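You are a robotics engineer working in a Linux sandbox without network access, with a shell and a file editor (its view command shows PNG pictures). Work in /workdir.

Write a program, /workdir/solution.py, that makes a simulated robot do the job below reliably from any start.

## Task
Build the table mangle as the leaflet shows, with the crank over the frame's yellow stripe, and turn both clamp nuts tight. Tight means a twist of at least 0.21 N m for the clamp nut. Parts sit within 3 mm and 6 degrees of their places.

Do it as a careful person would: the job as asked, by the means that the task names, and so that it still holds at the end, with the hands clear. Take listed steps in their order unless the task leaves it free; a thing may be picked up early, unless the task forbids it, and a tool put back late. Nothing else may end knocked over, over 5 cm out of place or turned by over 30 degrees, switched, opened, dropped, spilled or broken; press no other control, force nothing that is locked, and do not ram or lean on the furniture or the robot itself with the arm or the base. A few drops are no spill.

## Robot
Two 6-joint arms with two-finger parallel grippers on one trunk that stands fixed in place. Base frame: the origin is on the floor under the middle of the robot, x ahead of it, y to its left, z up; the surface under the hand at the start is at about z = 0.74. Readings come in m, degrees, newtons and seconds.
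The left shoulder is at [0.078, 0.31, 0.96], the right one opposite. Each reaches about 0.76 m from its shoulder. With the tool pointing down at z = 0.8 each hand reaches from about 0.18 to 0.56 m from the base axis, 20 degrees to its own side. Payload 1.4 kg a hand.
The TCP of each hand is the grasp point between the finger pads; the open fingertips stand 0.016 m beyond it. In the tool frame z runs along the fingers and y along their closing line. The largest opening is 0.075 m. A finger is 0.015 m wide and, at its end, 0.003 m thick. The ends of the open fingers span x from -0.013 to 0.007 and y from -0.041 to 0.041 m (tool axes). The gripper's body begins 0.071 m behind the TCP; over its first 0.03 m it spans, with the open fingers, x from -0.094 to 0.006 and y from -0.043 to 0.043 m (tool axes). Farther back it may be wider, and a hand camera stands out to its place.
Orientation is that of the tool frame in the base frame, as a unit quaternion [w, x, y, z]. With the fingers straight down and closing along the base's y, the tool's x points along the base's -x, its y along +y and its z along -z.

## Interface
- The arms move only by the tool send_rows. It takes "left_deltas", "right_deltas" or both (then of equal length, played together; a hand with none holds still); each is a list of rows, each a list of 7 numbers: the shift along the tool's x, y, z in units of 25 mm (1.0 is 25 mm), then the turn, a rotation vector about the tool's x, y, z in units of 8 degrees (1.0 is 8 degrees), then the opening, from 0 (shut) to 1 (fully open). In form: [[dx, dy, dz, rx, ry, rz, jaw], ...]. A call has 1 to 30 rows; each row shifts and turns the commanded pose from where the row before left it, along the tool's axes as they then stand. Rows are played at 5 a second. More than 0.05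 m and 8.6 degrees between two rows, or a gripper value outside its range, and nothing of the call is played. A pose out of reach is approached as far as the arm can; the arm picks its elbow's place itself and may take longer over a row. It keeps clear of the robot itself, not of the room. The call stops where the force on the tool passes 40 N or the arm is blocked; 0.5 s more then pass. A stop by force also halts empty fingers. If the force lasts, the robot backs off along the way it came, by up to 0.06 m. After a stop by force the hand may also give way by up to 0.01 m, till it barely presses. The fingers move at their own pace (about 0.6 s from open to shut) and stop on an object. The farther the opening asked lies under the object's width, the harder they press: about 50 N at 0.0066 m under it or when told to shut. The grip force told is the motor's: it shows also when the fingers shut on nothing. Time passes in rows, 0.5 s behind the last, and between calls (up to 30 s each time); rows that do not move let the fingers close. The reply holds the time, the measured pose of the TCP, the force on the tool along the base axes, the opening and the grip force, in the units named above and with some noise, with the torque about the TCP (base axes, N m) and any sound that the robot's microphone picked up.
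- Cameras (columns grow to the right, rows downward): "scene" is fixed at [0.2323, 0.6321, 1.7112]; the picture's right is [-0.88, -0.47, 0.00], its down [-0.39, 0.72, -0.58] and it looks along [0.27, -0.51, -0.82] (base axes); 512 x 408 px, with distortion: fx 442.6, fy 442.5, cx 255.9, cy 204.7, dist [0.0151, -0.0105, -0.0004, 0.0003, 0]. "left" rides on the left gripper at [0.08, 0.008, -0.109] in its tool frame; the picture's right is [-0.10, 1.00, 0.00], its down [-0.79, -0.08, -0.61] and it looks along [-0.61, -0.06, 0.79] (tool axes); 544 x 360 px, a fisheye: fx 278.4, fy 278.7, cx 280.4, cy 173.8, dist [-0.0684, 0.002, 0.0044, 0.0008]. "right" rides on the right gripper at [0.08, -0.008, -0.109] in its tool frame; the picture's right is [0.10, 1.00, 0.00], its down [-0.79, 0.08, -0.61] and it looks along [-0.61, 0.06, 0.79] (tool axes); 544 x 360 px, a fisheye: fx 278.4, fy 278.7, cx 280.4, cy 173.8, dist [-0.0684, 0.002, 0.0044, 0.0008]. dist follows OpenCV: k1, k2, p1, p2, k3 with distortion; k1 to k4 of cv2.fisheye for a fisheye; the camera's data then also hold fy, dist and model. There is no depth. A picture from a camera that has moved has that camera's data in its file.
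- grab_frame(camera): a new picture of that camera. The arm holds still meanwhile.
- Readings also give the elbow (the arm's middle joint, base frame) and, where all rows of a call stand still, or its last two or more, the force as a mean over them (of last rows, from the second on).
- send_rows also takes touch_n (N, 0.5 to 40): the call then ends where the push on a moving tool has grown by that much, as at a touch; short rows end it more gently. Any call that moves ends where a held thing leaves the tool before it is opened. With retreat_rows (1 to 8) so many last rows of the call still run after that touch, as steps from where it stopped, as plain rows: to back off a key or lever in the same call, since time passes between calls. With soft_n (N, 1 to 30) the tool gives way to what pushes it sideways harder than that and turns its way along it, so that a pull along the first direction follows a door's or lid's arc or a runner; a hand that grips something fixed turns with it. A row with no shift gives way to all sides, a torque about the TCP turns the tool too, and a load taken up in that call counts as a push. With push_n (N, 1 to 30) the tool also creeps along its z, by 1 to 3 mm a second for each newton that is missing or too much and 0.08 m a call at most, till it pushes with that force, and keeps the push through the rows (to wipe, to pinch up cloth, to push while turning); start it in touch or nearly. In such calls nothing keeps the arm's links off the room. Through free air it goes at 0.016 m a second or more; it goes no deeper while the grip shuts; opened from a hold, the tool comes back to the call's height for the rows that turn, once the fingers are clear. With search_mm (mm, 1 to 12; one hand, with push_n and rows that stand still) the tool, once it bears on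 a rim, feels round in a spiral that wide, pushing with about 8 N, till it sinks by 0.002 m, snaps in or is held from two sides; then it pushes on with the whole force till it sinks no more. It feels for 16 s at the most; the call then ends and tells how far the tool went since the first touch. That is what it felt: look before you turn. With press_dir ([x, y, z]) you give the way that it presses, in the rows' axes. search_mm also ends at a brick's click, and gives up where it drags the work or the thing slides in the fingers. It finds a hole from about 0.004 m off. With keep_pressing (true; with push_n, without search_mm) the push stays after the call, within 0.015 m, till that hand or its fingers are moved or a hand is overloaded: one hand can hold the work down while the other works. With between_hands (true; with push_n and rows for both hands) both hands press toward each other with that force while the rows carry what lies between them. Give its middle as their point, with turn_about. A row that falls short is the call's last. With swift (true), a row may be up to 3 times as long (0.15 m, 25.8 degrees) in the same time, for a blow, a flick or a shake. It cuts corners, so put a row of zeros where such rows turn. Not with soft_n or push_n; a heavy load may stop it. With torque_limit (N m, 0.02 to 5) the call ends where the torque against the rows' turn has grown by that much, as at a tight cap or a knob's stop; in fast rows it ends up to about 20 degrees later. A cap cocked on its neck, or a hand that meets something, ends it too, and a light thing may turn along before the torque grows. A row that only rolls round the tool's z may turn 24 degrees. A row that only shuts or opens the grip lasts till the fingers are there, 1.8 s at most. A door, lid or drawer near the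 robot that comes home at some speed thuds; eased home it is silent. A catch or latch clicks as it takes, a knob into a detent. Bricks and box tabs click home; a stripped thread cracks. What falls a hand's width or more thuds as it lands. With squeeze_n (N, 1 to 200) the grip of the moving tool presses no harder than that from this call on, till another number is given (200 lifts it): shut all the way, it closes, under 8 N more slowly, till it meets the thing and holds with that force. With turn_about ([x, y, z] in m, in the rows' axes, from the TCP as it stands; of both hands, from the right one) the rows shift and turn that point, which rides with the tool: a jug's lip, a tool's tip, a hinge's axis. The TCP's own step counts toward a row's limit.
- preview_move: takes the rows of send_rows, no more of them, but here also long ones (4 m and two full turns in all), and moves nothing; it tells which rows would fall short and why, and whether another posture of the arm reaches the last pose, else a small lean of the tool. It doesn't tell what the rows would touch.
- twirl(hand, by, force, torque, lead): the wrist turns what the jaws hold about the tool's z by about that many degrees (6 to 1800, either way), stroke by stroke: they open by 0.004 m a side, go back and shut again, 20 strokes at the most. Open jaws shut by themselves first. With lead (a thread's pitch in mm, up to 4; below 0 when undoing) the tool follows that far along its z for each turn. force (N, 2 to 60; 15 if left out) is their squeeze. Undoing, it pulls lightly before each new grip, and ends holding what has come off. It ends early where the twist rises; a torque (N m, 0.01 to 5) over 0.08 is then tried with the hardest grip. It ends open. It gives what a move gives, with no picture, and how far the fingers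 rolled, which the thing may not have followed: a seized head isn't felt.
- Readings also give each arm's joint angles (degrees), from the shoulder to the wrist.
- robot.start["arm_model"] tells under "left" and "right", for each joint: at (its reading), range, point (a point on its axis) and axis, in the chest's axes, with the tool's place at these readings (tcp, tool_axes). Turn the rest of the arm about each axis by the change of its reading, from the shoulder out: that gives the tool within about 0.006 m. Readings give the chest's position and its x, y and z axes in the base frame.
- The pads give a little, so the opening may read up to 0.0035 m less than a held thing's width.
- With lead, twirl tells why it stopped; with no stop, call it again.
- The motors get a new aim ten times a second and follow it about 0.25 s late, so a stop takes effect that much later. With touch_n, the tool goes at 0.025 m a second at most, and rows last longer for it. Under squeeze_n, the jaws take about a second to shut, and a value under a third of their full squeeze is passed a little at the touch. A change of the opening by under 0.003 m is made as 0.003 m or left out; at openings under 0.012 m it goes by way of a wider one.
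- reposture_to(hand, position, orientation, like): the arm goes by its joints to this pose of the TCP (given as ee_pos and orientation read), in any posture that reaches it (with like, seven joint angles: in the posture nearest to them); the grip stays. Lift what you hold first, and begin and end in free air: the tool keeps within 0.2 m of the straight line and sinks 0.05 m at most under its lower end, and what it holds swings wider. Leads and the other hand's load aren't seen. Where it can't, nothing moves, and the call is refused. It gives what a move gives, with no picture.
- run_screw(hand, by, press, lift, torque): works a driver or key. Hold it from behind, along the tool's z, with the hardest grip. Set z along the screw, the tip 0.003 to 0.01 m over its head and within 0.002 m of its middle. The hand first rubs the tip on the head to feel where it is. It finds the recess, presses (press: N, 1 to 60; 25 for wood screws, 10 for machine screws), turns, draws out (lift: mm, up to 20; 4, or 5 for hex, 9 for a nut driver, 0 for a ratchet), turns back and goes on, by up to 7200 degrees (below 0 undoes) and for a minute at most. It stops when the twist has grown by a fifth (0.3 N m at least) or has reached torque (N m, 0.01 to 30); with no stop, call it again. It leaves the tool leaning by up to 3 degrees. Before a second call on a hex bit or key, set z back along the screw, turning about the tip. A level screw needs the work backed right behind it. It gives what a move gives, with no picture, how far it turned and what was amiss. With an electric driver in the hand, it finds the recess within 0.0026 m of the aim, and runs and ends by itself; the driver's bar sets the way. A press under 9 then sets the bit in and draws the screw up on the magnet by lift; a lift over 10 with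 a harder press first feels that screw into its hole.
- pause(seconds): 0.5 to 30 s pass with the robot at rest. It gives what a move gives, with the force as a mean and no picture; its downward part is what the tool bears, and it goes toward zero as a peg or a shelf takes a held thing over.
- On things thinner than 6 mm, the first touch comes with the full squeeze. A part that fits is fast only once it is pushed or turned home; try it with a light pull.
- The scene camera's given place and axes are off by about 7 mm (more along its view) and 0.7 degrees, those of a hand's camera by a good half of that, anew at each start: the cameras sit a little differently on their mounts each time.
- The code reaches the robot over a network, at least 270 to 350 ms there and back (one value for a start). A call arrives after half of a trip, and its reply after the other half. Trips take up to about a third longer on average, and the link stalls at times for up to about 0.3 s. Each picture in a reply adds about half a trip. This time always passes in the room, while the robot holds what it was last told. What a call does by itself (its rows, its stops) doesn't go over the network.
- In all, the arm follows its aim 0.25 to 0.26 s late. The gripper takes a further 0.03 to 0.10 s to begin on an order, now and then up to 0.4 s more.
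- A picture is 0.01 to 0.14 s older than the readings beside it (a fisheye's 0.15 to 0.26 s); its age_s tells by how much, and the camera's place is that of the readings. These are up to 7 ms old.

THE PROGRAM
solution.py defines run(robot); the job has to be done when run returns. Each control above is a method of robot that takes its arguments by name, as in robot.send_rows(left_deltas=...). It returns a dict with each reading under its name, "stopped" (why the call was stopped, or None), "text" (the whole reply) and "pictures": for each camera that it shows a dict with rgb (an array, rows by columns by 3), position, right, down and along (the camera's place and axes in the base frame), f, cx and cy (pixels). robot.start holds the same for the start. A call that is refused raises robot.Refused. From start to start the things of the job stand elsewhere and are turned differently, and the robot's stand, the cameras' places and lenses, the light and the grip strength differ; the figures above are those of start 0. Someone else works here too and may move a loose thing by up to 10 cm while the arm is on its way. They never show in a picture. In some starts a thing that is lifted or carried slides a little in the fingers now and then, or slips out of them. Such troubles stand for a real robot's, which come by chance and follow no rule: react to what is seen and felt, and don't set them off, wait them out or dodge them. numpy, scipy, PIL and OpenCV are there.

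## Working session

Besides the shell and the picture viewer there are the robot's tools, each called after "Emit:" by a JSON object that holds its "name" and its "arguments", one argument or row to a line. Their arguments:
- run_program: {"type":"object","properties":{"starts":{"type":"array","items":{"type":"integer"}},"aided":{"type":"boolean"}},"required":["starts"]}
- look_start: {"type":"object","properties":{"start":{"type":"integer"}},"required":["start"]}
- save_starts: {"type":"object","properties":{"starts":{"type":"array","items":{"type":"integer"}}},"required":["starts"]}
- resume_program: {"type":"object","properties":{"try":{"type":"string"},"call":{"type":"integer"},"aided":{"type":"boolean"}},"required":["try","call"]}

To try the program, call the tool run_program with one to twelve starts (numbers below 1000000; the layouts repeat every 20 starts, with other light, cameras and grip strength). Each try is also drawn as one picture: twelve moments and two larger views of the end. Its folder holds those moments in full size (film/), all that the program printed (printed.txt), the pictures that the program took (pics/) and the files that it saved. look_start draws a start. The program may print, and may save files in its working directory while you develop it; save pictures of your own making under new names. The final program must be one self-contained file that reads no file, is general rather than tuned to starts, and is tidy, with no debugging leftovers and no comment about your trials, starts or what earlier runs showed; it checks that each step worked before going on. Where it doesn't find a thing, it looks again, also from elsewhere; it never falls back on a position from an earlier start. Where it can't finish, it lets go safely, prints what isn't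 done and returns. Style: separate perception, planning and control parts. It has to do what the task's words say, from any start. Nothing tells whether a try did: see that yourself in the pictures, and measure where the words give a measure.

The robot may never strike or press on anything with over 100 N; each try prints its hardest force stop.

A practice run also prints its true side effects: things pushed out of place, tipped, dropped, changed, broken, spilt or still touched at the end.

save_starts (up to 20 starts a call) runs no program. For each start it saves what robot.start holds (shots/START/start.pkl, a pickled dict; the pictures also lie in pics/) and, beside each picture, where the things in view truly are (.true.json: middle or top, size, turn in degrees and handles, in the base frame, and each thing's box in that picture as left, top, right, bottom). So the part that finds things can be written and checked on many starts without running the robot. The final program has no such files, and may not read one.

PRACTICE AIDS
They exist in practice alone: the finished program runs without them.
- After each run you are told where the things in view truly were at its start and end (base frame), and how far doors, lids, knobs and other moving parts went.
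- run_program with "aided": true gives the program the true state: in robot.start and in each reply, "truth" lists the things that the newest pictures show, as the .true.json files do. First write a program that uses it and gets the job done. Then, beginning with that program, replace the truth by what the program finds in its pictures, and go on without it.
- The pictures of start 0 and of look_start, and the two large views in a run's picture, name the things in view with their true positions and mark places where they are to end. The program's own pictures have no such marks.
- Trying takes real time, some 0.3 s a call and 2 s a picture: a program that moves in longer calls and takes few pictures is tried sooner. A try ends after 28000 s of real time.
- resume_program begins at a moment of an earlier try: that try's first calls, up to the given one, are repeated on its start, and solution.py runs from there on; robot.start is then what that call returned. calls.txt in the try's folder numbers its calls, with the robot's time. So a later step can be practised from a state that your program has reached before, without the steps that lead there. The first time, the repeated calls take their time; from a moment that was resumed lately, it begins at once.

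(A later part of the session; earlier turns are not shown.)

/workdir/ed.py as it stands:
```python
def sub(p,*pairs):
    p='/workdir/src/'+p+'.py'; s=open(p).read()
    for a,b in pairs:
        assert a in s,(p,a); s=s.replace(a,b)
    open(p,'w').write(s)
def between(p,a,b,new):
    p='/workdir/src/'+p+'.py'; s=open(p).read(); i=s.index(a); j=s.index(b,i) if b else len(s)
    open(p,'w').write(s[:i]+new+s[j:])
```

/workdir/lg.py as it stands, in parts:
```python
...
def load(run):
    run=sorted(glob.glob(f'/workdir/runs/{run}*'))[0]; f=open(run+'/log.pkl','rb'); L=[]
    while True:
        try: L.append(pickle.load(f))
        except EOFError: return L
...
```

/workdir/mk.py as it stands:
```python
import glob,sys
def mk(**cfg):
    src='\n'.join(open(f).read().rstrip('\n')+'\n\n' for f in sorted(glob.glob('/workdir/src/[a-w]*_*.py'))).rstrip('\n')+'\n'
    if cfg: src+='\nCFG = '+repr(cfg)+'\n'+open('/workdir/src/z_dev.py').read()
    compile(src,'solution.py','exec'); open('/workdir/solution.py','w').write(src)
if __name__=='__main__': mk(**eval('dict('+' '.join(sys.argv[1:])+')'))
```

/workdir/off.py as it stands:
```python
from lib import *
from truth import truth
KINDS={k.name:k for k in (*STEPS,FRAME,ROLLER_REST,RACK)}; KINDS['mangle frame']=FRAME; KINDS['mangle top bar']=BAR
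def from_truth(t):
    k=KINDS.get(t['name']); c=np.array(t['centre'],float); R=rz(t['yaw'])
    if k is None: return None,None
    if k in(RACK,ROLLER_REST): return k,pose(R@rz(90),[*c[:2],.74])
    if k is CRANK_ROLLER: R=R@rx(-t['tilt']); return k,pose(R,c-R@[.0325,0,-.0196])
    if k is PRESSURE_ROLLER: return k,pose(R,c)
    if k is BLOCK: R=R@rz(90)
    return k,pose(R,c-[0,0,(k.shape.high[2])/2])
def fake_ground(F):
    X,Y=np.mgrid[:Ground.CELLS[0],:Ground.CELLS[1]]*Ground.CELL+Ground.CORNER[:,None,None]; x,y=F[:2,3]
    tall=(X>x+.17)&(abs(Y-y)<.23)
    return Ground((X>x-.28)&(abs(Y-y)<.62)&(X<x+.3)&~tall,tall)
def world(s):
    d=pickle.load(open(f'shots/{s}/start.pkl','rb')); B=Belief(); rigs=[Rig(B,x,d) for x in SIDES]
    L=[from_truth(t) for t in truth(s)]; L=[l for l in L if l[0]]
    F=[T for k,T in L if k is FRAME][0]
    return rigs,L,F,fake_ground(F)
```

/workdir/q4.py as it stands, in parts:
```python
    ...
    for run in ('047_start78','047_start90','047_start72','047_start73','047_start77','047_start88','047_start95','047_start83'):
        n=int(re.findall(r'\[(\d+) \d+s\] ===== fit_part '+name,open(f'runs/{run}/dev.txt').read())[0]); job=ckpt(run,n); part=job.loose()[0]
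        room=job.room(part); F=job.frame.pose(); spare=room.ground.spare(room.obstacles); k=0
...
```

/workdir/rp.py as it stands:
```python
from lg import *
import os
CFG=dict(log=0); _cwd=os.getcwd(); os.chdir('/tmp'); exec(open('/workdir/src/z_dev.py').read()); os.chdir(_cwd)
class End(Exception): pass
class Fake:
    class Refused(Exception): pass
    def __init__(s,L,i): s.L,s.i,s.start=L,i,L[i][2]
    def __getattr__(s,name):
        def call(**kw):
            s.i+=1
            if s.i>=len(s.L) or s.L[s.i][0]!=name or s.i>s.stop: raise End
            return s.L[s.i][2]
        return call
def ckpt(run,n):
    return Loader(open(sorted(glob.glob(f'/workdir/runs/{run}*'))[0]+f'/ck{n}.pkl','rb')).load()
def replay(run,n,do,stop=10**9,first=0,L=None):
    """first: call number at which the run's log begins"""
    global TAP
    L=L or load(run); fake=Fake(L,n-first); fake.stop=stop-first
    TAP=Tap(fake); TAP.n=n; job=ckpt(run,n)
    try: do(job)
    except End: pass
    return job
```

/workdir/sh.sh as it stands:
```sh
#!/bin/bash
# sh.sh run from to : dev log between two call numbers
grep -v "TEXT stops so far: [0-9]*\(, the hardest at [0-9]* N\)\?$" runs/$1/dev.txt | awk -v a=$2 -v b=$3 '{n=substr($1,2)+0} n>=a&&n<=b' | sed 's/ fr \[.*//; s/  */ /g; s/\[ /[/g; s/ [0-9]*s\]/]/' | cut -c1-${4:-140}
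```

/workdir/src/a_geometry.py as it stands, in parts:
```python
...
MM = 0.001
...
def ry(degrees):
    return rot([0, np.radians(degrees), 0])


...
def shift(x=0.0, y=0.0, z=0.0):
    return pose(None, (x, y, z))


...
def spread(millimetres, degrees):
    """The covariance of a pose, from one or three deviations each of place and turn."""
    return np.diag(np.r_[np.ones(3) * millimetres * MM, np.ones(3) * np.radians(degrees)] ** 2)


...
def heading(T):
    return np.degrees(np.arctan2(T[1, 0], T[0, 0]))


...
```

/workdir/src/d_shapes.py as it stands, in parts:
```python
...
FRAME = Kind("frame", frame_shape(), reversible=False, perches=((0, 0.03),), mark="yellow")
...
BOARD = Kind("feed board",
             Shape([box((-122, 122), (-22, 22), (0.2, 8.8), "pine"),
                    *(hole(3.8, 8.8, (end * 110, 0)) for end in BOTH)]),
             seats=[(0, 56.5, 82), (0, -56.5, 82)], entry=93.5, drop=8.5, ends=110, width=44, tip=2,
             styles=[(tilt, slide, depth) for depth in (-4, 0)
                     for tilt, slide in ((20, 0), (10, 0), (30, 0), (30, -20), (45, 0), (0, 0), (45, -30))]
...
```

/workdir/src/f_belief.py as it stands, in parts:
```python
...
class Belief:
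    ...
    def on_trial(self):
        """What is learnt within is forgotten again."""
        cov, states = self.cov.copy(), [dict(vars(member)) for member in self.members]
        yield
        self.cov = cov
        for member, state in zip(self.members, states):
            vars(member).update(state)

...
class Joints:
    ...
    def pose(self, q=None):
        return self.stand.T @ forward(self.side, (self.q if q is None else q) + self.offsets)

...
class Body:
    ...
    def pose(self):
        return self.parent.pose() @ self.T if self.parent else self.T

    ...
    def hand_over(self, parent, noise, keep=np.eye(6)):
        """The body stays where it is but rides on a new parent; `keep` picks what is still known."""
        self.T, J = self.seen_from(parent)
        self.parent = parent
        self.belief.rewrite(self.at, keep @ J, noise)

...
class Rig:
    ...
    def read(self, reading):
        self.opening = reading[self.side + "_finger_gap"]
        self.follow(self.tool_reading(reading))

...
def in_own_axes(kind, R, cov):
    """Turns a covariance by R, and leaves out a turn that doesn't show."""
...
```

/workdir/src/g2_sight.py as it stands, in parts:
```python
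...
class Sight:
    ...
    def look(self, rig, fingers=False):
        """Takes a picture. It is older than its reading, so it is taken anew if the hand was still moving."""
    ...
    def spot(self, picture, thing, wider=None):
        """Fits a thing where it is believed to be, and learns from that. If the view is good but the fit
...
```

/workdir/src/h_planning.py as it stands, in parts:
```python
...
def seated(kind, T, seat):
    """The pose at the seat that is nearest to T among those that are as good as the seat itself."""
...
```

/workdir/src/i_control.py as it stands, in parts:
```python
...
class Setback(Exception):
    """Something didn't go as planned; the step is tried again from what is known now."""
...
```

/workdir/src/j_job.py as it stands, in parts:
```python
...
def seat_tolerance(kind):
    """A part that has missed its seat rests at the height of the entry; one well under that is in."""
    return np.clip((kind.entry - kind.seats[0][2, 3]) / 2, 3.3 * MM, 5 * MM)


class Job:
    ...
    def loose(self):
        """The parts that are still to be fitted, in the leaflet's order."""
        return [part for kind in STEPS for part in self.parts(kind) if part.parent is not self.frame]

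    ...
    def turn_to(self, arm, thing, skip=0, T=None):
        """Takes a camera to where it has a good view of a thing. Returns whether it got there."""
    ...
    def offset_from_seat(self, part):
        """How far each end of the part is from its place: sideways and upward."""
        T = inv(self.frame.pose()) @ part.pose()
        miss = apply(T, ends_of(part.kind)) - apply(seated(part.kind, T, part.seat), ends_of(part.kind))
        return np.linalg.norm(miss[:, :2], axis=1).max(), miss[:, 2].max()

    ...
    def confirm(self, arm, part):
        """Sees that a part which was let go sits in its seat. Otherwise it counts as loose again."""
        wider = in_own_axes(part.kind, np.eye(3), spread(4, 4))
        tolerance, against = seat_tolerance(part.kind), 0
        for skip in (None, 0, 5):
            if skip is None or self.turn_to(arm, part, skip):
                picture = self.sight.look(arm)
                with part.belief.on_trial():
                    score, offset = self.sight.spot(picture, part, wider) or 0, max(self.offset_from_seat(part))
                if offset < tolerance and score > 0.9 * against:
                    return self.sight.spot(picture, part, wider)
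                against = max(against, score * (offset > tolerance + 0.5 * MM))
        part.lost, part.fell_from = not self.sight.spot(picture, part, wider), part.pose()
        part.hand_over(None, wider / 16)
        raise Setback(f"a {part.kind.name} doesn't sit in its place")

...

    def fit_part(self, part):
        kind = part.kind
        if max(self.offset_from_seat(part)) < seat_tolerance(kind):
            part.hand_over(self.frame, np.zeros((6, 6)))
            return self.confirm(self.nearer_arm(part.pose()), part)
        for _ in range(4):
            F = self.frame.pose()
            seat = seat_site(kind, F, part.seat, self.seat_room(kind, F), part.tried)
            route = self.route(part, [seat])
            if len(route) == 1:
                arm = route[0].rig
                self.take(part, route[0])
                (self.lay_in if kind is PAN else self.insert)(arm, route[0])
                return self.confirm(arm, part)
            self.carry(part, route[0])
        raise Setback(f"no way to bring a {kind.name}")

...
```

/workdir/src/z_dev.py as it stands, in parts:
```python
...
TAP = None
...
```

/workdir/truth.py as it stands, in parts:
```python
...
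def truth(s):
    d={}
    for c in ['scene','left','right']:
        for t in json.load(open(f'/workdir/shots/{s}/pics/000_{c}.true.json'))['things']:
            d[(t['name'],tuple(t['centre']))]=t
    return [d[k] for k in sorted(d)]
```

```bash
cd /workdir && python - <<'E'
from ed import *
between('j_job','    def confirm(self, arm, part):','    # ---- the nuts','''    def confirm(self, arm, part):
        """Sees that a part which was let go sits in its seat. Otherwise it counts as loose again.

        It is fitted from where it was left and from the seat itself, since a fit may settle on a wrong edge."""
        wider = in_own_axes(part.kind, np.eye(3), spread(4, 4))
        tolerance, against = seat_tolerance(part.kind), 0
        for skip in (None, 0, 5):
            if skip is None or self.turn_to(arm, part, skip):
                picture = self.sight.look(arm)
                for T, leeway in ((part.T, wider), (seated(part.kind, part.T, part.seat), None)):
                    with part.belief.on_trial():
                        part.T = T
                        score, offset = self.sight.spot(picture, part, leeway) or 0, max(self.offset_from_seat(part))
                    if offset < tolerance and score > max(0.9 * against, 0.4 * (leeway is None)):
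                        part.T = T
                        return self.sight.spot(picture, part, leeway)
                    against = max(against, score * (offset > tolerance + 0.5 * MM))
        part.lost, part.fell_from = not self.sight.spot(picture, part, wider), part.pose()
        part.hand_over(None, wider / 16)
        raise Setback(f"a {part.kind.name} doesn't sit in its place")

''')
E
python mk.py; cat > u5.py <<'E'
import sys
exec(open('rp.py').read())
CFG['log']=0
def probe(self,arm,part):
    """both hypotheses in the first picture, for the true seat and for wrong seats"""
    wider=in_own_axes(part.kind,np.eye(3),spread(4,4)); picture=self.sight.look(arm); seat0=part.seat; tol=seat_tolerance(part.kind); out=[]
    fakes=[seat0, shift(z=-.008)@seat0, shift(y=.007)@seat0]+([seat0@shift(e*.11)@pose(ry(-e*2.8))@shift(-e*.11) for e in (1,-1)] if not part.kind.small else [])
    for seat in fakes:
        part.seat=seat; res=[]
        for T,lee in ((part.T,wider),(seated(part.kind,part.T,seat),None)):
            with part.belief.on_trial():
                part.T=T; res.append((self.sight.spot(picture,part,lee) or 0, max(self.offset_from_seat(part))))
        old=res[0][1]<tol and res[0][0]>0; against=res[0][0]*(res[0][1]>tol+.5*MM)
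        new=old or res[1][1]<tol and res[1][0]>max(.9*against,.4)
        out.append(f"{'O' if old else '-'}{'N' if new else '-'} "+'/'.join(f'{s:.2f},{o*1e3:.1f}' for s,o in res))
    part.seat=seat0; print(RUN,TAP.n,part.kind.name[:6],*out,sep=' | ',flush=True); raise End
Job.confirm=probe
for RUN in sys.argv[1:]:
    L=load(RUN); txt=open(sorted(glob.glob(f'runs/{RUN}*'))[0]+'/dev.txt').read().split('\n')
    first=int(txt[0][1:].split()[0]) if 'fit_part' in txt[0] else 0
    cks=[(int(l[1:].split()[0]),l) for l in txt if '=====' in l or 'DONE' in l or "doesn't sit" in l]
    for (n,l),(m,l2) in zip(cks,cks[1:]):
        if ('DONE' in l2 or "doesn't sit" in l2):
            n=max(k for k,ll in cks if k<=n and 'fit_part' in ll)
            want=[ll for k,ll in cks if k==n and 'fit_part' in ll][-1]
            if os.environ.get('ONLY','') not in want: continue
            try: replay(RUN,n,lambda job: job.fit_part(job.loose()[0]),first=first,L=L)
            except Exception as e: print(RUN,n,'ERR',repr(e)[:80])
E
nproc; ONLY=board python u5.py 048_start78 2>&1 | grep -v SETBACK
```

```text
2
048_start78 | 391 | feed b | ON 0.79,0.9/0.79,0.5 | -- 0.79,8.9/0.00,0.0 | -- 0.79,7.6/0.80,7.1 | -- 0.79,11.5/0.62,9.8 | -- 0.79,11.6/0.54,8.6
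048_start78 391 ERR Setback('something holds the right hand up')
```

```bash
cd /workdir && python - <<'E'
s=open('u5.py').read()
s=s.replace("CFG['log']=0\n","""CFG['log']=0
BOARD.styles=[s for s in BOARD.styles if s not in ((36,-30,0),(41,-30,0))] if not os.environ.get('ST') else [eval(os.environ['ST'])]
if not os.environ.get('ST'):
    _ss=seat_site
    def seat_site(kind,*a,**k):
        s=_ss(kind,*a,**k)
        if kind is BOARD: s.needs=(-.0055,.004)
        return s
""")
open('u5.py','w').write(s)
E
cat lib.py | head -8; R=($(ls runs | grep ^048_)); (ST="(41,-30,0)" python u5.py 053_start78; ONLY=board python u5.py ${R[@]:0:6}) > /tmp/a1.txt 2>&1 & (ONLY=board python u5.py ${R[@]:6} 040_start53 045_start52 > /tmp/a2.txt 2>&1); wait; cat /tmp/a1.txt /tmp/a2.txt | grep -v SETBACK
```

```text
import pickle,time,sys,glob
for f in sorted(glob.glob('/workdir/src/[a-w]*_*.py'))+['/workdir/src/x_params.py']: exec(compile(open(f).read(),f,'exec'))
from picl import *
np.set_printoptions(precision=2,suppress=True,linewidth=170)
def draw(pic,items,s=3,box=None,gamma=.8,others=(),r=12):
    im=(255*(pic.rgb/255)**gamma).astype(np.uint8)
    im=cv2.resize(im,None,fx=s,fy=s,interpolation=cv2.INTER_CUBIC)
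    for k,(shape,T) in enumerate(items):
053_start78 | 414 | feed b | -N 0.34,10.1/0.52,1.1 | -- 0.34,18.1/0.40,6.9 | -- 0.34,10.1/0.54,7.2 | -- 0.34,20.9/0.53,10.1 | -- 0.34,11.1/0.49,9.5
048_start100 | 311 | feed b | ON 0.58,2.7/0.55,0.7 | -- 0.58,8.2/0.29,1.5 | -- 0.58,7.9/0.55,6.8 | -- 0.58,10.4/0.37,7.0 | -- 0.58,11.0/0.45,7.4
048_start100 | 334 | feed b | ON 0.71,1.3/0.70,0.8 | -- 0.71,8.3/0.66,7.2 | -- 0.71,7.7/0.68,7.3 | -- 0.71,11.1/0.29,5.2 | -- 0.71,10.6/0.69,8.7
048_start102 | 368 | feed b | ON 0.71,0.6/0.70,0.4 | -- 0.71,7.6/0.42,6.1 | -- 0.71,7.4/0.72,7.0 | -- 0.71,10.3/0.00,0.0 | -- 0.71,10.3/0.45,6.8
048_start102 | 393 | feed b | ON 0.76,1.1/0.75,1.0 | -- 0.76,8.7/0.54,6.9 | -- 0.76,6.0/0.75,5.7 | -- 0.76,11.5/0.00,0.0 | -- 0.76,10.2/0.65,8.0
048_start104 | 288 | feed b | ON 0.62,0.7/0.62,0.4 | -- 0.62,8.1/0.54,6.4 | -- 0.62,7.0/0.60,6.5 | -- 0.62,10.9/0.00,0.0 | -- 0.62,9.9/0.66,6.8
048_start104 | 315 | feed b | ON 0.67,2.7/0.63,1.1 | -- 0.67,8.8/0.65,7.0 | -- 0.67,7.5/0.65,6.7 | -- 0.67,11.6/0.00,0.0 | -- 0.67,10.6/0.69,7.8
048_start105 | 282 | feed b | ON 0.68,0.3/0.65,0.4 | -- 0.68,8.3/0.55,6.5 | -- 0.68,7.3/0.64,6.8 | -- 0.68,11.1/0.36,2.9 | -- 0.68,9.8/0.58,7.0
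048_start105 | 306 | feed b | ON 0.69,4.2/0.77,2.4 | -- 0.69,12.2/0.00,0.0 | -- 0.69,6.6/0.76,6.4 | -- 0.69,15.0/0.00,0.0 | -- 0.69,11.9/0.51,6.1
048_start106 | 342 | feed b | ON 0.49,1.4/0.53,1.0 | -- 0.49,9.4/0.50,6.6 | -- 0.49,7.1/0.50,6.8 | -- 0.49,11.2/0.00,0.0 | -- 0.49,12.2/0.56,6.3
048_start106 | 366 | feed b | ON 0.76,1.3/0.74,1.2 | -- 0.76,9.3/0.00,0.0 | -- 0.76,8.0/0.75,7.7 | -- 0.76,12.1/0.74,10.7 | -- 0.76,10.3/0.66,8.7
048_start107 | 319 | feed b | ON 0.62,1.1/0.65,0.9 | -- 0.62,8.8/0.50,6.4 | -- 0.62,7.9/0.62,7.0 | -- 0.62,11.2/0.00,0.0 | -- 0.62,11.6/0.54,7.4
048_start107 | 348 | feed b | ON 0.68,2.0/0.72,1.6 | -- 0.68,10.0/0.61,7.4 | -- 0.68,7.0/0.71,6.7 | -- 0.68,12.8/0.00,0.0 | -- 0.68,11.5/0.64,8.4
048_start109 | 286 | feed b | ON 0.63,1.6/0.64,1.1 | -- 0.63,8.2/0.44,6.3 | -- 0.63,8.1/0.64,7.7 | -- 0.63,10.5/0.57,9.3 | -- 0.63,10.9/0.48,7.6
048_start109 | 309 | feed b | ON 0.68,2.0/0.72,1.3 | -- 0.68,10.0/0.00,0.0 | -- 0.68,6.1/0.72,6.0 | -- 0.68,12.8/0.00,0.0 | -- 0.68,11.7/0.58,8.3
048_start111 | 303 | feed b | ON 0.54,0.3/0.52,0.4 | -- 0.54,8.1/0.47,6.0 | -- 0.54,7.1/0.49,6.8 | -- 0.54,10.9/0.00,0.0 | -- 0.54,9.5/0.49,6.6
048_start111 | 333 | feed b | ON 0.60,1.4/0.68,0.8 | -- 0.60,9.4/0.51,6.5 | -- 0.60,6.4/0.68,6.1 | -- 0.60,12.1/0.00,0.0 | -- 0.60,11.1/0.61,7.6
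048_start114 303 ERR Setback('something holds the right hand up')
048_start114 | 349 | feed b | ON 0.77,0.9/0.70,1.4 | -- 0.77,8.9/0.57,7.1 | -- 0.77,6.8/0.76,6.3 | -- 0.77,11.7/0.00,0.0 | -- 0.77,9.7/0.70,7.5
048_start116 | 373 | feed b | ON 0.56,0.6/0.56,0.4 | -- 0.56,7.9/0.49,6.4 | -- 0.56,7.1/0.54,6.9 | -- 0.56,10.7/0.57,9.4 | -- 0.56,10.2/0.56,5.3
048_start116 | 400 | feed b | ON 0.77,2.8/0.73,1.7 | -- 0.77,9.5/0.69,7.7 | -- 0.77,6.3/0.69,5.6 | -- 0.77,12.3/0.25,4.8 | -- 0.77,11.0/0.73,8.6
048_start74 311 ERR Setback('something holds the right hand up')
048_start74 | 355 | feed b | ON 0.75,2.6/0.79,2.4 | -- 0.75,10.6/0.00,0.0 | -- 0.75,6.6/0.77,6.2 | -- 0.75,13.3/0.00,0.0 | -- 0.75,10.8/0.57,6.7
048_start78 | 391 | feed b | ON 0.79,0.9/0.79,0.5 | -- 0.79,8.9/0.00,0.0 | -- 0.79,7.6/0.80,7.1 | -- 0.79,11.5/0.62,9.8 | -- 0.79,11.6/0.54,8.6
048_start78 | 414 | feed b | ON 0.67,1.2/0.69,0.9 | -- 0.67,9.2/0.60,7.4 | -- 0.67,7.6/0.66,7.2 | -- 0.67,12.0/0.00,0.0 | -- 0.67,10.9/0.67,8.5
040_start53 | 347 | feed b | ON 0.53,1.5/0.52,1.3 | -- 0.53,9.5/0.37,6.4 | -- 0.53,7.3/0.51,6.9 | -- 0.53,10.4/0.00,0.0 | -- 0.53,12.2/0.42,6.4
```

```bash
cd /workdir && (python u5.py 048_start100 048_start105 048_start111 > /tmp/a1.txt 2>&1) & (cd /workdir; python u5.py 048_start104 048_start109 048_start116 > /tmp/a2.txt 2>&1); wait; cat /tmp/a1.txt /tmp/a2.txt | grep -v SETBACK | awk -F'|' '{s=$1"|"$2"|"$3; for(i=4;i<=NF;i++) s=s"|"substr($i,2,2); print s}' | awk -F'|' '{k=$3; for(i=4;i<=NF;i++) k=k" "$i; c[k]++} END{for(k in c) print c[k],k}' | sort -k2; grep -h -- "-N " /tmp/a1.txt /tmp/a2.txt; cd /workdir; ./sh.sh 048_start114 303 330 | grep -v "frame True" | head -30; grep -n "holds the" -B12 src/i_control.py
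```

```text
10  bearin  ON -- --
2  bearin  ON -- -N
12  clamp   ON -- --
1  crank   ON -- -- -- --
3  crank   ON -- -- -N --
1  crank   ON -N -- -N --
1  crank   ON -N -- -N -N
6  drip p  ON -- -- -- --
12  feed b  ON -- -- -- --
5  pressu  ON -- -- -- --
1  pressu  ON -- -- -N --
12  rubber  ON -- --
3  top ba  ON -- -- -- --
2  top ba  ON -- -N -- --
1  top ba  ON -- ON -- --
048_start100 | 173 | crank  | ON 0.82,0.4/0.78,0.8 | -- 0.82,7.8/0.66,2.8 | -- 0.82,7.3/0.81,7.1 | -N 0.82,8.7/0.75,4.2 | -- 0.82,10.6/0.79,5.8
048_start100 | 198 | pressu | ON 0.72,2.2/0.72,2.2 | -- 0.72,10.2/0.66,5.1 | -- 0.72,7.8/0.71,7.5 | -N 0.72,13.0/0.70,4.5 | -- 0.72,9.6/0.56,6.5
048_start100 | 360 | top ba | ON 0.90,2.5/0.86,1.3 | -- 0.90,10.3/0.61,6.2 | -N 0.90,5.1/0.87,3.4 | -- 0.90,13.1/0.72,9.2 | -- 0.90,12.3/0.64,8.3
048_start105 | 145 | crank  | ON 0.73,1.7/0.75,1.1 | -N 0.73,8.3/0.67,2.4 | -- 0.73,7.8/0.79,7.3 | -N 0.73,9.1/0.72,3.6 | -- 0.73,11.0/0.77,5.3
048_start105 | 330 | top ba | ON 0.81,2.6/0.90,1.4 | -- 0.81,10.6/0.67,5.9 | -N 0.81,6.9/0.89,4.7 | -- 0.81,13.3/0.84,9.0 | -- 0.81,12.8/0.78,6.7
048_start111 | 169 | crank  | ON 0.80,1.0/0.79,0.9 | -- 0.80,8.0/0.70,3.2 | -- 0.80,7.4/0.83,7.1 | -N 0.80,9.9/0.77,5.0 | -- 0.80,10.7/0.84,6.6
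048_start104 | 195 | bearin | ON 0.58,1.0/0.59,0.9 | -- 0.58,9.0/0.46,5.6 | -N 0.58,6.4/0.54,2.8
048_start104 | 216 | bearin | ON 0.46,3.0/0.33,0.5 | -- 0.46,11.0/0.38,4.4 | -N 0.46,5.7/0.42,1.4
048_start109 | 112 | crank  | ON 0.72,2.1/0.75,0.9 | -N 0.72,9.0/0.65,2.3 | -- 0.72,7.9/0.78,7.1 | -N 0.72,9.2/0.73,3.8 | -N 0.72,11.8/0.75,4.9
048_start116 | 209 | crank  | ON 0.77,0.9/0.77,0.8 | -- 0.77,7.8/0.69,3.4 | -- 0.77,7.3/0.78,7.0 | -N 0.77,8.8/0.75,4.7 | -- 0.77,10.5/0.79,6.2
[303] spot l rubber spring True sc 0.48 n 57 su 0.9 / sc 0.60 n 57 su 0.8 mo [-0.3 1.4 2.5 -2.4 0.7 0. ] err [-2.6 0.7 4.5]
[303] offset [3.3 4.1] ends [-1.1 -3.1 4.1] [-1.1 -3.1 4.1]
[303] spot l rubber spring True sc 0.48 n 57 su 0.9 / sc 0.60 n 57 su 0.8 mo [-0.3 1.4 2.5 -2.4 0.7 0. ] err [-2.6 0.7 4.5]
[303] DONE rubber spring (array([-111. , 0.1, 158. ]), -62, 0) (array([110. , -0.1, 158. ]), 54, 0)
[303] ===== fit_part feed board
[303] offset [475.9 -68.1] ends [433.1 197.4 -68.1] [274.1 -14. -69.2]
[303] take feed board right (10, 0, -4) cost 3.1
[306] spot r feed board True sc 0.81 n 243 su 3.1 mo [-0.1 -2.7 0.5 -0. -0.1 -0.3] err [1.1 -1.8 0. ]
[308] jaws right 43.2 F 41.7
[310] spot r feed board True sc 0.81 n 223 su 0.5 err [1.4 -2.2 0.1]
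[310] insert right right (10, 0, -4) cost 3.1
[314] spot r feed board True sc 0.73 n 223 su 0.6 err [2.3 0.5 0.2]
[315] align 1 calls, miss [-0.4 0.4 0.9] [-0.8 0.4 1.6]
[316] spot r feed board True sc 0.74 n 224 su 0.3 err [2.2 -0.1 0. ]
[317] rest [0.3 0.2 -1.2] [0.5 0.2 -1.7]
[318] rub [2.7 -1.7 -8.1] [1.2 -1.7 -6.7]
[319] rest [0.9 0.7 0. ] [0.5 0.7 -0.5]
[320] home [0.5 0.8 0.1] [0.6 0.8 -0.8]
[321] spot r feed board True sc 0.73 n 200 su 0.5 err [1.8 0.9 -0.9]
[321] offset [2.1 0.5] ends [-1.2 1.6 0.5] [-1.2 1.8 -1.3]
[321] let_go right frame
[323] jaws right 49.2 F 0.0
[325] spot r feed board True sc 0.64 n 214 su 0.9 err [0. 0.8 1.3]
[325] offset [1. 0.9] ends [-0.9 -0.4 0.9] [-1. 0.1 0.8]
[325] spot r feed board True sc 0.64 n 214 su 0.9 err [0. 0.8 1.3]
[325] DONE feed board (array([-1., -56., 86.]), 0, 0)
[325] ===== fit_part feed board
[325] offset [515.8 -68.3] ends [505.1 104.1 -68.7] [345.3 -107.5 -68.3]
[325] take feed board right (20, 0, -4) cost 4.9
[328] spot r feed board True sc 0.74 n 227 su 3.4 mo [1.2 -3.2 0.7 -0.3 -0.5 0.1] err [1.6 -0.5 -0. ]
144-    def align(self, arm, H, points, tolerance):
145-        """Brings the tool to H, till these points of it lie within the tolerance of their places.
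146-
147-        Returns whether it had to move."""
148-        def miss():
149-            return np.linalg.norm((apply(arm.hand.pose(), points) - apply(H, points)) * [1, 1, 0.4], axis=1).max()
150-
151-        for moves in range(2):
152-            if miss() < tolerance * (1 + 0.15 * moves):
153-                return moves > 0
154-            self.move(arm, arm.line(H, 0.008), settle=True)
155-        if miss() > 7 * MM:
156:            raise Setback(f"something holds the {arm.side} hand up")
```

```bash
cd /workdir && python - <<'E'
from ed import *
sub('j_job',("""                for T, leeway in ((part.T, wider), (seated(part.kind, part.T, part.seat), None)):
""","""                home = seated(part.kind, part.T, part.seat)
                for T, leeway, least in ((part.T, wider, 0.0), (home, None, 0.4)):
"""),
("score > max(0.9 * against, 0.4 * (leeway is None)):","score > max((0.9 + least / 2) * against, least):"))
between('j_job','    def confirm(self, arm, part):','    # ---- the nuts','''    def confirm(self, arm, part):
        """Sees that a part which was let go sits in its seat. Otherwise it counts as loose again.

        A fit may settle on a wrong edge, so the seat itself is tried too, but has to fit clearly better."""
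        wider = in_own_axes(part.kind, np.eye(3), spread(4, 4))
        tolerance, against = seat_tolerance(part.kind), 0
        for skip in (None, 0, 5):
            if skip is None or self.turn_to(arm, part, skip):
                picture, home = self.sight.look(arm), seated(part.kind, part.T, part.seat)
                for T, leeway, odds, least in ((part.T, wider, 0.9, 0), (home, None, 1.12, 0.4)):
                    with part.belief.on_trial():
                        part.T = T
                        score, offset = self.sight.spot(picture, part, leeway) or 0, max(self.offset_from_seat(part))
                    if offset < tolerance and score > max(odds * against, least):
                        part.T = T
                        return self.sight.spot(picture, part, leeway)
                    against = max(against, score * (offset > tolerance + 0.5 * MM))
        part.lost, part.fell_from = not self.sight.spot(picture, part, wider), part.pose()
        part.hand_over(None, wider / 16)
        raise Setback(f"a {part.kind.name} doesn't sit in its place")

''')
E
python mk.py; cp -r src bak/src_054; cat pm.py; sed -n 190,260p runs/051_start2013/calls.txt | cut -c1-120 | awk 'NR<25'; cat runs/051_start2013/printed.txt; ls runs/051_start2013/pics | tr '\n' ' ' | sed 's/[0-9]*_[a-z]*.json //g' | cut -c1-2500
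```

```text
import sys,glob,cv2,numpy as np
run=sys.argv[1]; out=sys.argv[2]; ims=[]
for n in sys.argv[3:]:
    f=glob.glob(f'/workdir/runs/{run}/pics/{int(n):03d}_*.png')[0]
    im=cv2.imread(f); im=(255*(im/255)**.8).astype('u1'); cv2.putText(im,f.split('/')[-1][:-4],(4,16),0,.55,(0,255,255),1); ims.append(im)
while len(ims)%3: ims.append(ims[0]*0)
cv2.imwrite('/workdir/v/'+out+'.png',np.vstack([np.hstack(ims[i:i+3]) for i in range(0,len(ims),3)]))
190 551.0 s grab_frame
191 556.7 s send_rows
192 558.6 s send_rows
193 560.3 s send_rows
194 563.0 s send_rows
195 563.4 s grab_frame
196 566.1 s send_rows
197 566.4 s grab_frame
198 570.7 s send_rows
199 571.1 s grab_frame
200 573.6 s send_rows
201 575.7 s send_rows
202 576.0 s grab_frame
203 578.3 s send_rows
204 581.5 s send_rows
205 581.8 s grab_frame
206 584.8 s send_rows
207 585.1 s grab_frame
208 594.1 s send_rows
209 594.5 s grab_frame
210 597.0 s send_rows
211 597.3 s grab_frame
212 600.4 s send_rows
213 600.8 s grab_frame
Trying again, since the left arm with a drip pan was stopped: stopped in row 13 (left hand): the held thing left the tool; the commanded pose is now the measured one.
Trying again, since not found: drip pan.
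Trying again, since not found: drip pan.
Trying again, since not found: drip pan.
Trying again, since the left arm with a drip pan was stopped: stopped in row 4 (left hand): the held thing left the tool; the commanded pose is now the measured one.
Trying again, since not found: drip pan.
Given up, since not found: drip pan. Not done: a drip pan isn't fitted; a crank roller isn't fitted; a pressure roller isn't fitted; a bearing block isn't fitted; a bearing block isn't fitted; a rubber spring isn't fitted; a rubber spring isn't fitted; a feed board isn't fitted; a feed board isn't fitted; a top bar isn't fitted; a clamp nut isn't fitted; a clamp nut isn't fitted; a clamp nut isn't tight; a clamp nut isn't tight.
000_left.png 000_right.png 000_scene.png 004_left.png 006_left.png 009_left.png 011_left.png 014_left.png 016_left.png 020_right.png 023_right.png 025_right.png 028_right.png 031_right.png 033_right.png 036_right.png 038_right.png 041_right.png 048_right.png 051_right.png 057_right.png 061_left.png 066_left.png 068_left.png 074_left.png 079_right.png 086_right.png 088_right.png 094_right.png 097_right.png 101_right.png 104_right.png 109_right.png 112_right.png 118_right.png 120_right.png 126_right.png 131_left.png 135_right.png 144_left.png 145_right.png 149_left.png 151_left.png 156_left.png 158_left.png 164_left.png 168_right.png 173_right.png 175_right.png 180_right.png 185_left.png 190_right.png 198_left.png 199_right.png 203_left.png 206_left.png 210_left.png 213_left.png 218_left.png 220_left.png 226_left.png 231_left.png 233_left.png 235_left.png 238_right.png 242_left.png 244_left.png 246_left.png 248_left.png 250_left.png 252_left.png 256_right.png 259_left.png 261_left.png 263_left.png 265_left.png 267_left.png 271_right.png 274_left.png 276_left.png 278_left.png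 280_left.png 282_left.png 285_right.png 289_left.png 291_left.png 293_left.png 295_left.png 297_left.png 299_left.png 302_left.png 309_left.png 311_left.png 313_left.png 316_right.png 319_left.png 322_left.png 324_left.png 326_left.png 328_left.png 330_left.png 332_left.png 334_left.png 338_right.png 341_left.png 343_left.png 345_left.png 347_left.png 349_left.png 
```

```bash
cd /workdir && python pm.py 051_start2013 a 199 203 206 210 213 218 220 226 231 233 244 250
```

```text
(no output)
```

View /workdir/v/a.png

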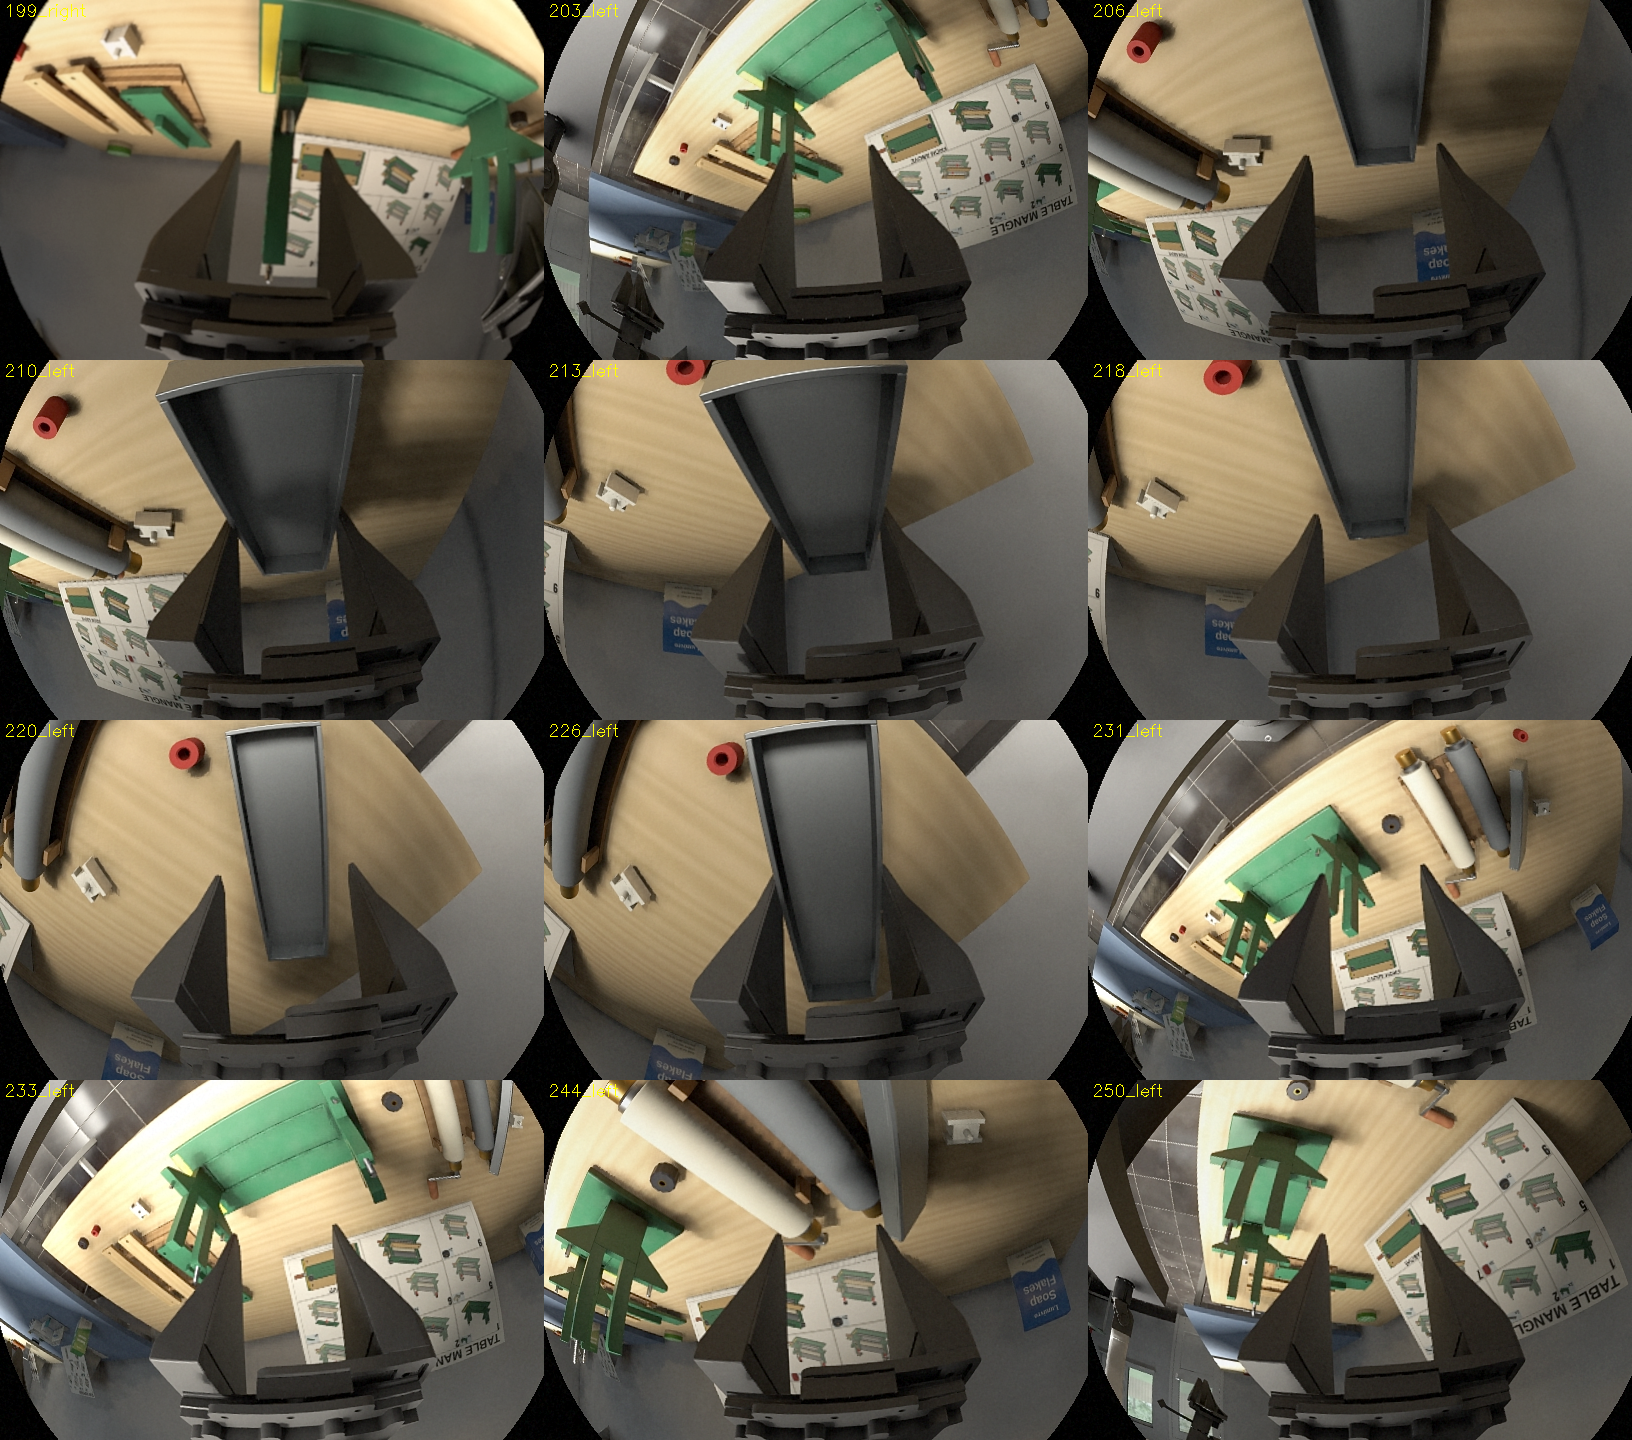

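```bash
cd /workdir && cat p2.py; cat p2all.sh; ls sv shots | head -60
```

```text
from off import *
import sys
class R: pass
FRONT={0:.29,1:.335,10:.29,2:.34,3:.34,4:.24,6:.29,7:.24,8:.19,9:.24,11:.24,13:.29,15:.24,17:.34}
Z=np.zeros((6,6))
class Off(Job):
    def __init__(s,st,seed=0):
        r=R(); r.start=pickle.load(open(f'shots/{st}/start.pkl','rb')); super().__init__(r); s.log=[]
        for k,T in (from_truth(t) for t in truth(st)):
            t=[t for t in s.sight.things if t.kind is k and t.lost]
            if t: t[0].put(None,T,Z); t[0].lost=False
        F=s.frame.T; X,Y=np.moveaxis(Ground.places(0)[...,:2],2,0); x,y=F[:2,3]; tall=(X>x+.17)&(abs(Y-y)<.23)
        s.sight.ground=Ground((X>FRONT.get(st,x-.27))&(abs(Y-y)<.62),tall)
        rnd=np.random.default_rng(seed*100+st)
        if seed:
            for a in s.arms:
                at=np.r_[np.arange(200)[a.joints.at],np.arange(200)[a.joints.stand.at]]; x=rnd.multivariate_normal(np.zeros(12),s.sight.belief.cov[np.ix_(at,at)]*.6)
                a.joints.nudge(x[:6]); a.joints.stand.nudge(x[6:])
        def move(arm,qs,settle=False):
            if qs: arm.joints.q=qs[-1]
            arm.opening=arm.jaw; s.rows+=len(qs)
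        s.drive.move=move; s.rows=0
    def take(s,part,t):
        arm,H=t.rig,t.take; arm.hold=t.hold; part.tried.append((arm,t.hold))
        s.withdraw(s.other(arm)); arm.jaw=part.kind.width+PLAY_TO_TAKE; s.travel(arm,shift(z=HOVER)@H); part.put(arm.hand,inv(H)@part.pose(),0); arm.held=part; arm.jaw=arm.opening=part.kind.width
        s.log.append(arm.side[0]+':'+part.kind.name.split()[-1 if 'roller' not in part.kind.name else 0][:3])
    def set_down(s,arm,t):
        s.travel(arm,shift(z=HOVER)@t.leave); p=arm.held; p.put(None,t.leave@p.T,0); arm.held=None; s.log[-1]+='>T'
    def insert(s,arm,t):
        s.travel(arm,shift(z=t.site.rise)@t.leave); p=arm.held; p.put(s.frame,seated(p.kind,inv(s.frame.T)@t.leave@p.T,p.seat),0); arm.held=None; s.log[-1]+=f'{t.cost:.0f}'
    lay_in=insert
    def confirm(s,*a): pass
    def tighten(s,nut):
        centre = apply(s.frame.pose(), [*nut.seat[:2, 3], NUT_HOME + 4.5 * MM])
        s.log.append('n%d'%max(len(stroke(arm, centre, tilt, s.room(nut))) for tilt in (20, 30, 12) for arm in s.arms)); nut.tight=True
    def pull(s,p):
        for arm in s.arms: s.withdraw(arm)
        for arm,G in p.grips.items(): arm.jaw=WING_PLAY; s.travel(arm,shift(z=HOVER)@s.frame.pose()@G)
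        s.frame.T=p.poses[-1]
        for arm,G in p.grips.items(): arm.joints.q=arm.aim(shift(z=HOVER)@s.frame.pose()@G)
        s.log.append(f'P{len(p.grips)}({s.frame.T[0,3]:.2f},{s.frame.T[1,3]:.2f},{heading(s.frame.T):.0f})')
if __name__=="__main__":
  seed=int(sys.argv[1])
  for st in map(int,sys.argv[2:]):
    j=Off(st,seed); t0=time.time(); bad=0; res='ok'
    while bad<3:
        try:
            if not j.next_step(): break
        except Setback as e: j.log.append('!!'+str(e)); bad+=1
    print(st,'ok' if bad<3 else 'FAIL',f'{time.time()-t0:.0f}s',' '.join(j.log),flush=True)
(timeout 560 python p2.py 0 1 2 3 4 5 6 7 8 9 2>&1 | tail -n 12 | cut -c1-600) > v/o1.txt & (timeout 560 python p2.py 10 11 12 13 14 15 16 17 18 19 2>&1 | tail -n 12 | cut -c1-600) > v/o2.txt; wait; cat v/o1.txt v/o2.txt
shots:
0
1
10
11
12
13
14
15
16
17
18
19
2
3
4
5
6
7
8
9

sv:
026_start0.pkl
026_start1.pkl
026_start2.pkl
026_start5.pkl
026_start6.pkl
026_start7.pkl
032_start0.pkl
032_start1.pkl
032_start10.pkl
032_start2.pkl
032_start3.pkl
032_start4.pkl
032_start6.pkl
032_start7.pkl
032_start8.pkl
032_start9.pkl
034_start11.pkl
034_start13.pkl
034_start15.pkl
034_start17.pkl
034_start2.pkl
034_start7.pkl
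035_start15.pkl
035_start18.pkl
035_start19.pkl
035_start21.pkl
035_start23.pkl
035_start28.pkl
035_start29.pkl
035_start31.pkl
039_start32.pkl
039_start34.pkl
039_start35.pkl
039_start36.pkl
039_start38.pkl
039_start39.pkl
039_start43.pkl
```

```bash
cd /workdir && python - <<'E'
from off import *
for st in range(20):
    L=[(k,T) for k,T in (from_truth(t) for t in truth(st)) if k]
    F=[T for k,T in L if k is FRAME][0]
    print(st,F[:2,3].round(3),round(heading(F)),'min x',min(T[0,3] for k,T in L).round(3),'max x',max(T[0,3] for k,T in L).round(3), 'y',min(T[1,3] for k,T in L).round(2),max(T[1,3] for k,T in L).round(2))
E
cat src/b_kinematics.py | sed -n 1,76p
```

```text
0 [0.56 0.06] -93 min x 0.327 max x 0.616 y -0.38 0.49
1 [0.64 0.04] -75 min x 0.384 max x 0.643 y -0.37 0.48
2 [ 0.6  -0.08] -95 min x 0.38 max x 0.602 y -0.48 0.42
3 [0.59 0.05] -95 min x 0.381 max x 0.672 y -0.4 0.55
4 [ 0.53 -0.04] -91 min x 0.285 max x 0.529 y -0.49 0.46
5 [ 0.52 -0.04] -87 min x 0.288 max x 0.57 y -0.44 0.43
6 [0.57 0.07] -89 min x 0.328 max x 0.596 y -0.35 0.48
7 [ 0.59 -0.06] -94 min x 0.291 max x 0.59 y -0.46 0.43
8 [0.48 0.  ] 115 min x 0.23 max x 0.535 y -0.39 0.44
9 [ 0.53 -0.09] -80 min x 0.314 max x 0.537 y -0.53 0.38
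10 [0.59 0.01] -80 min x 0.344 max x 0.592 y -0.42 0.47
11 [ 0.55 -0.06] -99 min x 0.277 max x 0.553 y -0.5 0.45
12 [ 0.5  -0.09] -94 min x 0.277 max x 0.575 y -0.54 0.39
13 [0.56 0.07] -89 min x 0.344 max x 0.615 y -0.39 0.58
14 [ 0.55 -0.05] -88 min x 0.307 max x 0.549 y -0.45 0.4
15 [0.51 0.12] -175 min x 0.28 max x 0.591 y -0.26 0.57
16 [ 0.55 -0.04] -90 min x 0.333 max x 0.559 y -0.56 0.42
17 [ 0.63 -0.07] -92 min x 0.412 max x 0.627 y -0.48 0.47
18 [ 0.63 -0.04] -72 min x 0.411 max x 0.63 y -0.47 0.44
19 [ 0.57 -0.08] -92 min x 0.328 max x 0.682 y -0.51 0.36
# ======================================================================================
# Kinematics of the arms (joint angles in degrees)
# ======================================================================================

SIDES = {"left": 1, "right": -1}
TABLE = 0.74
DOWN = np.diag([-1.0, 1.0, -1.0])
JOINT_AXES = np.array([[0, 0, 1], [0, 1, 0], [0, 1, 0], [0, 1, 0], [1, 0, 0], [0, 0, 1]], float)
JOINT_POINTS = np.array([[0, 0, 0], [0.02, 0, 0], [0.02, 0, 0.264], [0.265, 0, 0.324],
                         [0.265, 0, 0.25], [0.265, 0, 0.2147]])
JOINT_REST = np.array([0, 0, 90, 90, 0, 0.0])
JOINT_LOW = np.array([-120, -88, 0, -88, -88, -118.0])
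JOINT_HIGH = np.array([120, 118, 175, 88, 88, 118.0])
TOOL_AT_REST = pose(DOWN, (0.221, 0, 0.0837))
WRIST_IN_TOOL = np.array([-0.044, 0, -0.1663])
UPPER_ARM, FOREARM, FOREARM_BEND = 0.264, math.hypot(0.245, 0.06), math.atan2(0.06, 0.245)


def arm_base(side):
    return np.array([0.06, 0.3 * SIDES[side], 0.96])


def tool_axes(yaw, tilt=0.0, roll=0.0):
    """Fingers down with the camera behind them, then tilted forward and turned."""
    return rz(yaw) @ ry(-tilt) @ rx(roll) @ DOWN


def links(side, q):
    """How each of the six links is displaced from the posture of rest."""
    T, chain = pose(None, arm_base(side)), []
    for axis, point, angle in zip(JOINT_AXES, JOINT_POINTS, np.radians(q - JOINT_REST)):
        R = rot(axis * angle)
        T = T @ pose(R, point - R @ point)
        chain.append(T)
    return np.array(chain)


def forward(side, q):
    return links(side, q)[-1] @ TOOL_AT_REST


def joint_twists(side, q, about=(0, 0, 0)):
    """Columns: the velocity of a point and the turn that each joint gives, per radian."""
    chain = links(side, q)
    axes = np.einsum("jab,jb->ja", chain[:, :3, :3], JOINT_AXES)
    points = np.einsum("jab,jb->ja", chain[:, :3, :3], JOINT_POINTS) + chain[:, :3, 3]
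    return np.c_[np.cross(axes, np.asarray(about) - points), axes].T


def inverse(side, T):
    """Joint angles for a pose of the tool, or None if it is too far away."""
    x, y, z = T[:3, 3] + T[:3, :3] @ WRIST_IN_TOOL - arm_base(side)
    swing = math.degrees(math.atan2(y, x))
    R = rz(-swing) @ T[:3, :3]
    sway = math.degrees(math.asin(min(1.0, max(-1.0, R[1, 2]))))
    pitch = math.atan2(-R[0, 2], -R[2, 2])
    rest = (ry(math.degrees(pitch)) @ rx(sway)).T @ R @ DOWN
    out, up = math.hypot(x, y) - 0.02 + 0.074 * math.sin(pitch), z + 0.074 * math.cos(pitch)
    cosine = (out ** 2 + up ** 2 - UPPER_ARM ** 2 - FOREARM ** 2) / (2 * UPPER_ARM * FOREARM)
    if abs(cosine) > 1:
        return None
    bend = math.acos(cosine)
    shoulder = math.atan2(out, up) - math.atan2(FOREARM * math.sin(bend), UPPER_ARM + FOREARM * cosine)
    elbow = bend + FOREARM_BEND
    return np.array([swing, *np.degrees([shoulder, elbow, math.pi + pitch - shoulder - elbow]),
                     sway, heading(rest)])


def joint_room(q):
    """Degrees left to the nearest end of a joint's range, or millimetres to the end of the reach."""
    if q is None:
        return -math.inf
    slack = (UPPER_ARM + FOREARM) / MM * (1 - math.cos((math.radians(q[2]) - FOREARM_BEND) / 2))
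    return min(np.min(q - JOINT_LOW), np.min(JOINT_HIGH - q), slack)
```

```bash
cd /workdir && python mk.py && python -m pyflakes solution.py; awk 'length>120' solution.py | wc -l; grep -c "DEV HOOKS" solution.py; cp solution.py bak/solution_clean_3.py
```

```text
0
0
python3.13: No module named pyflakes
```

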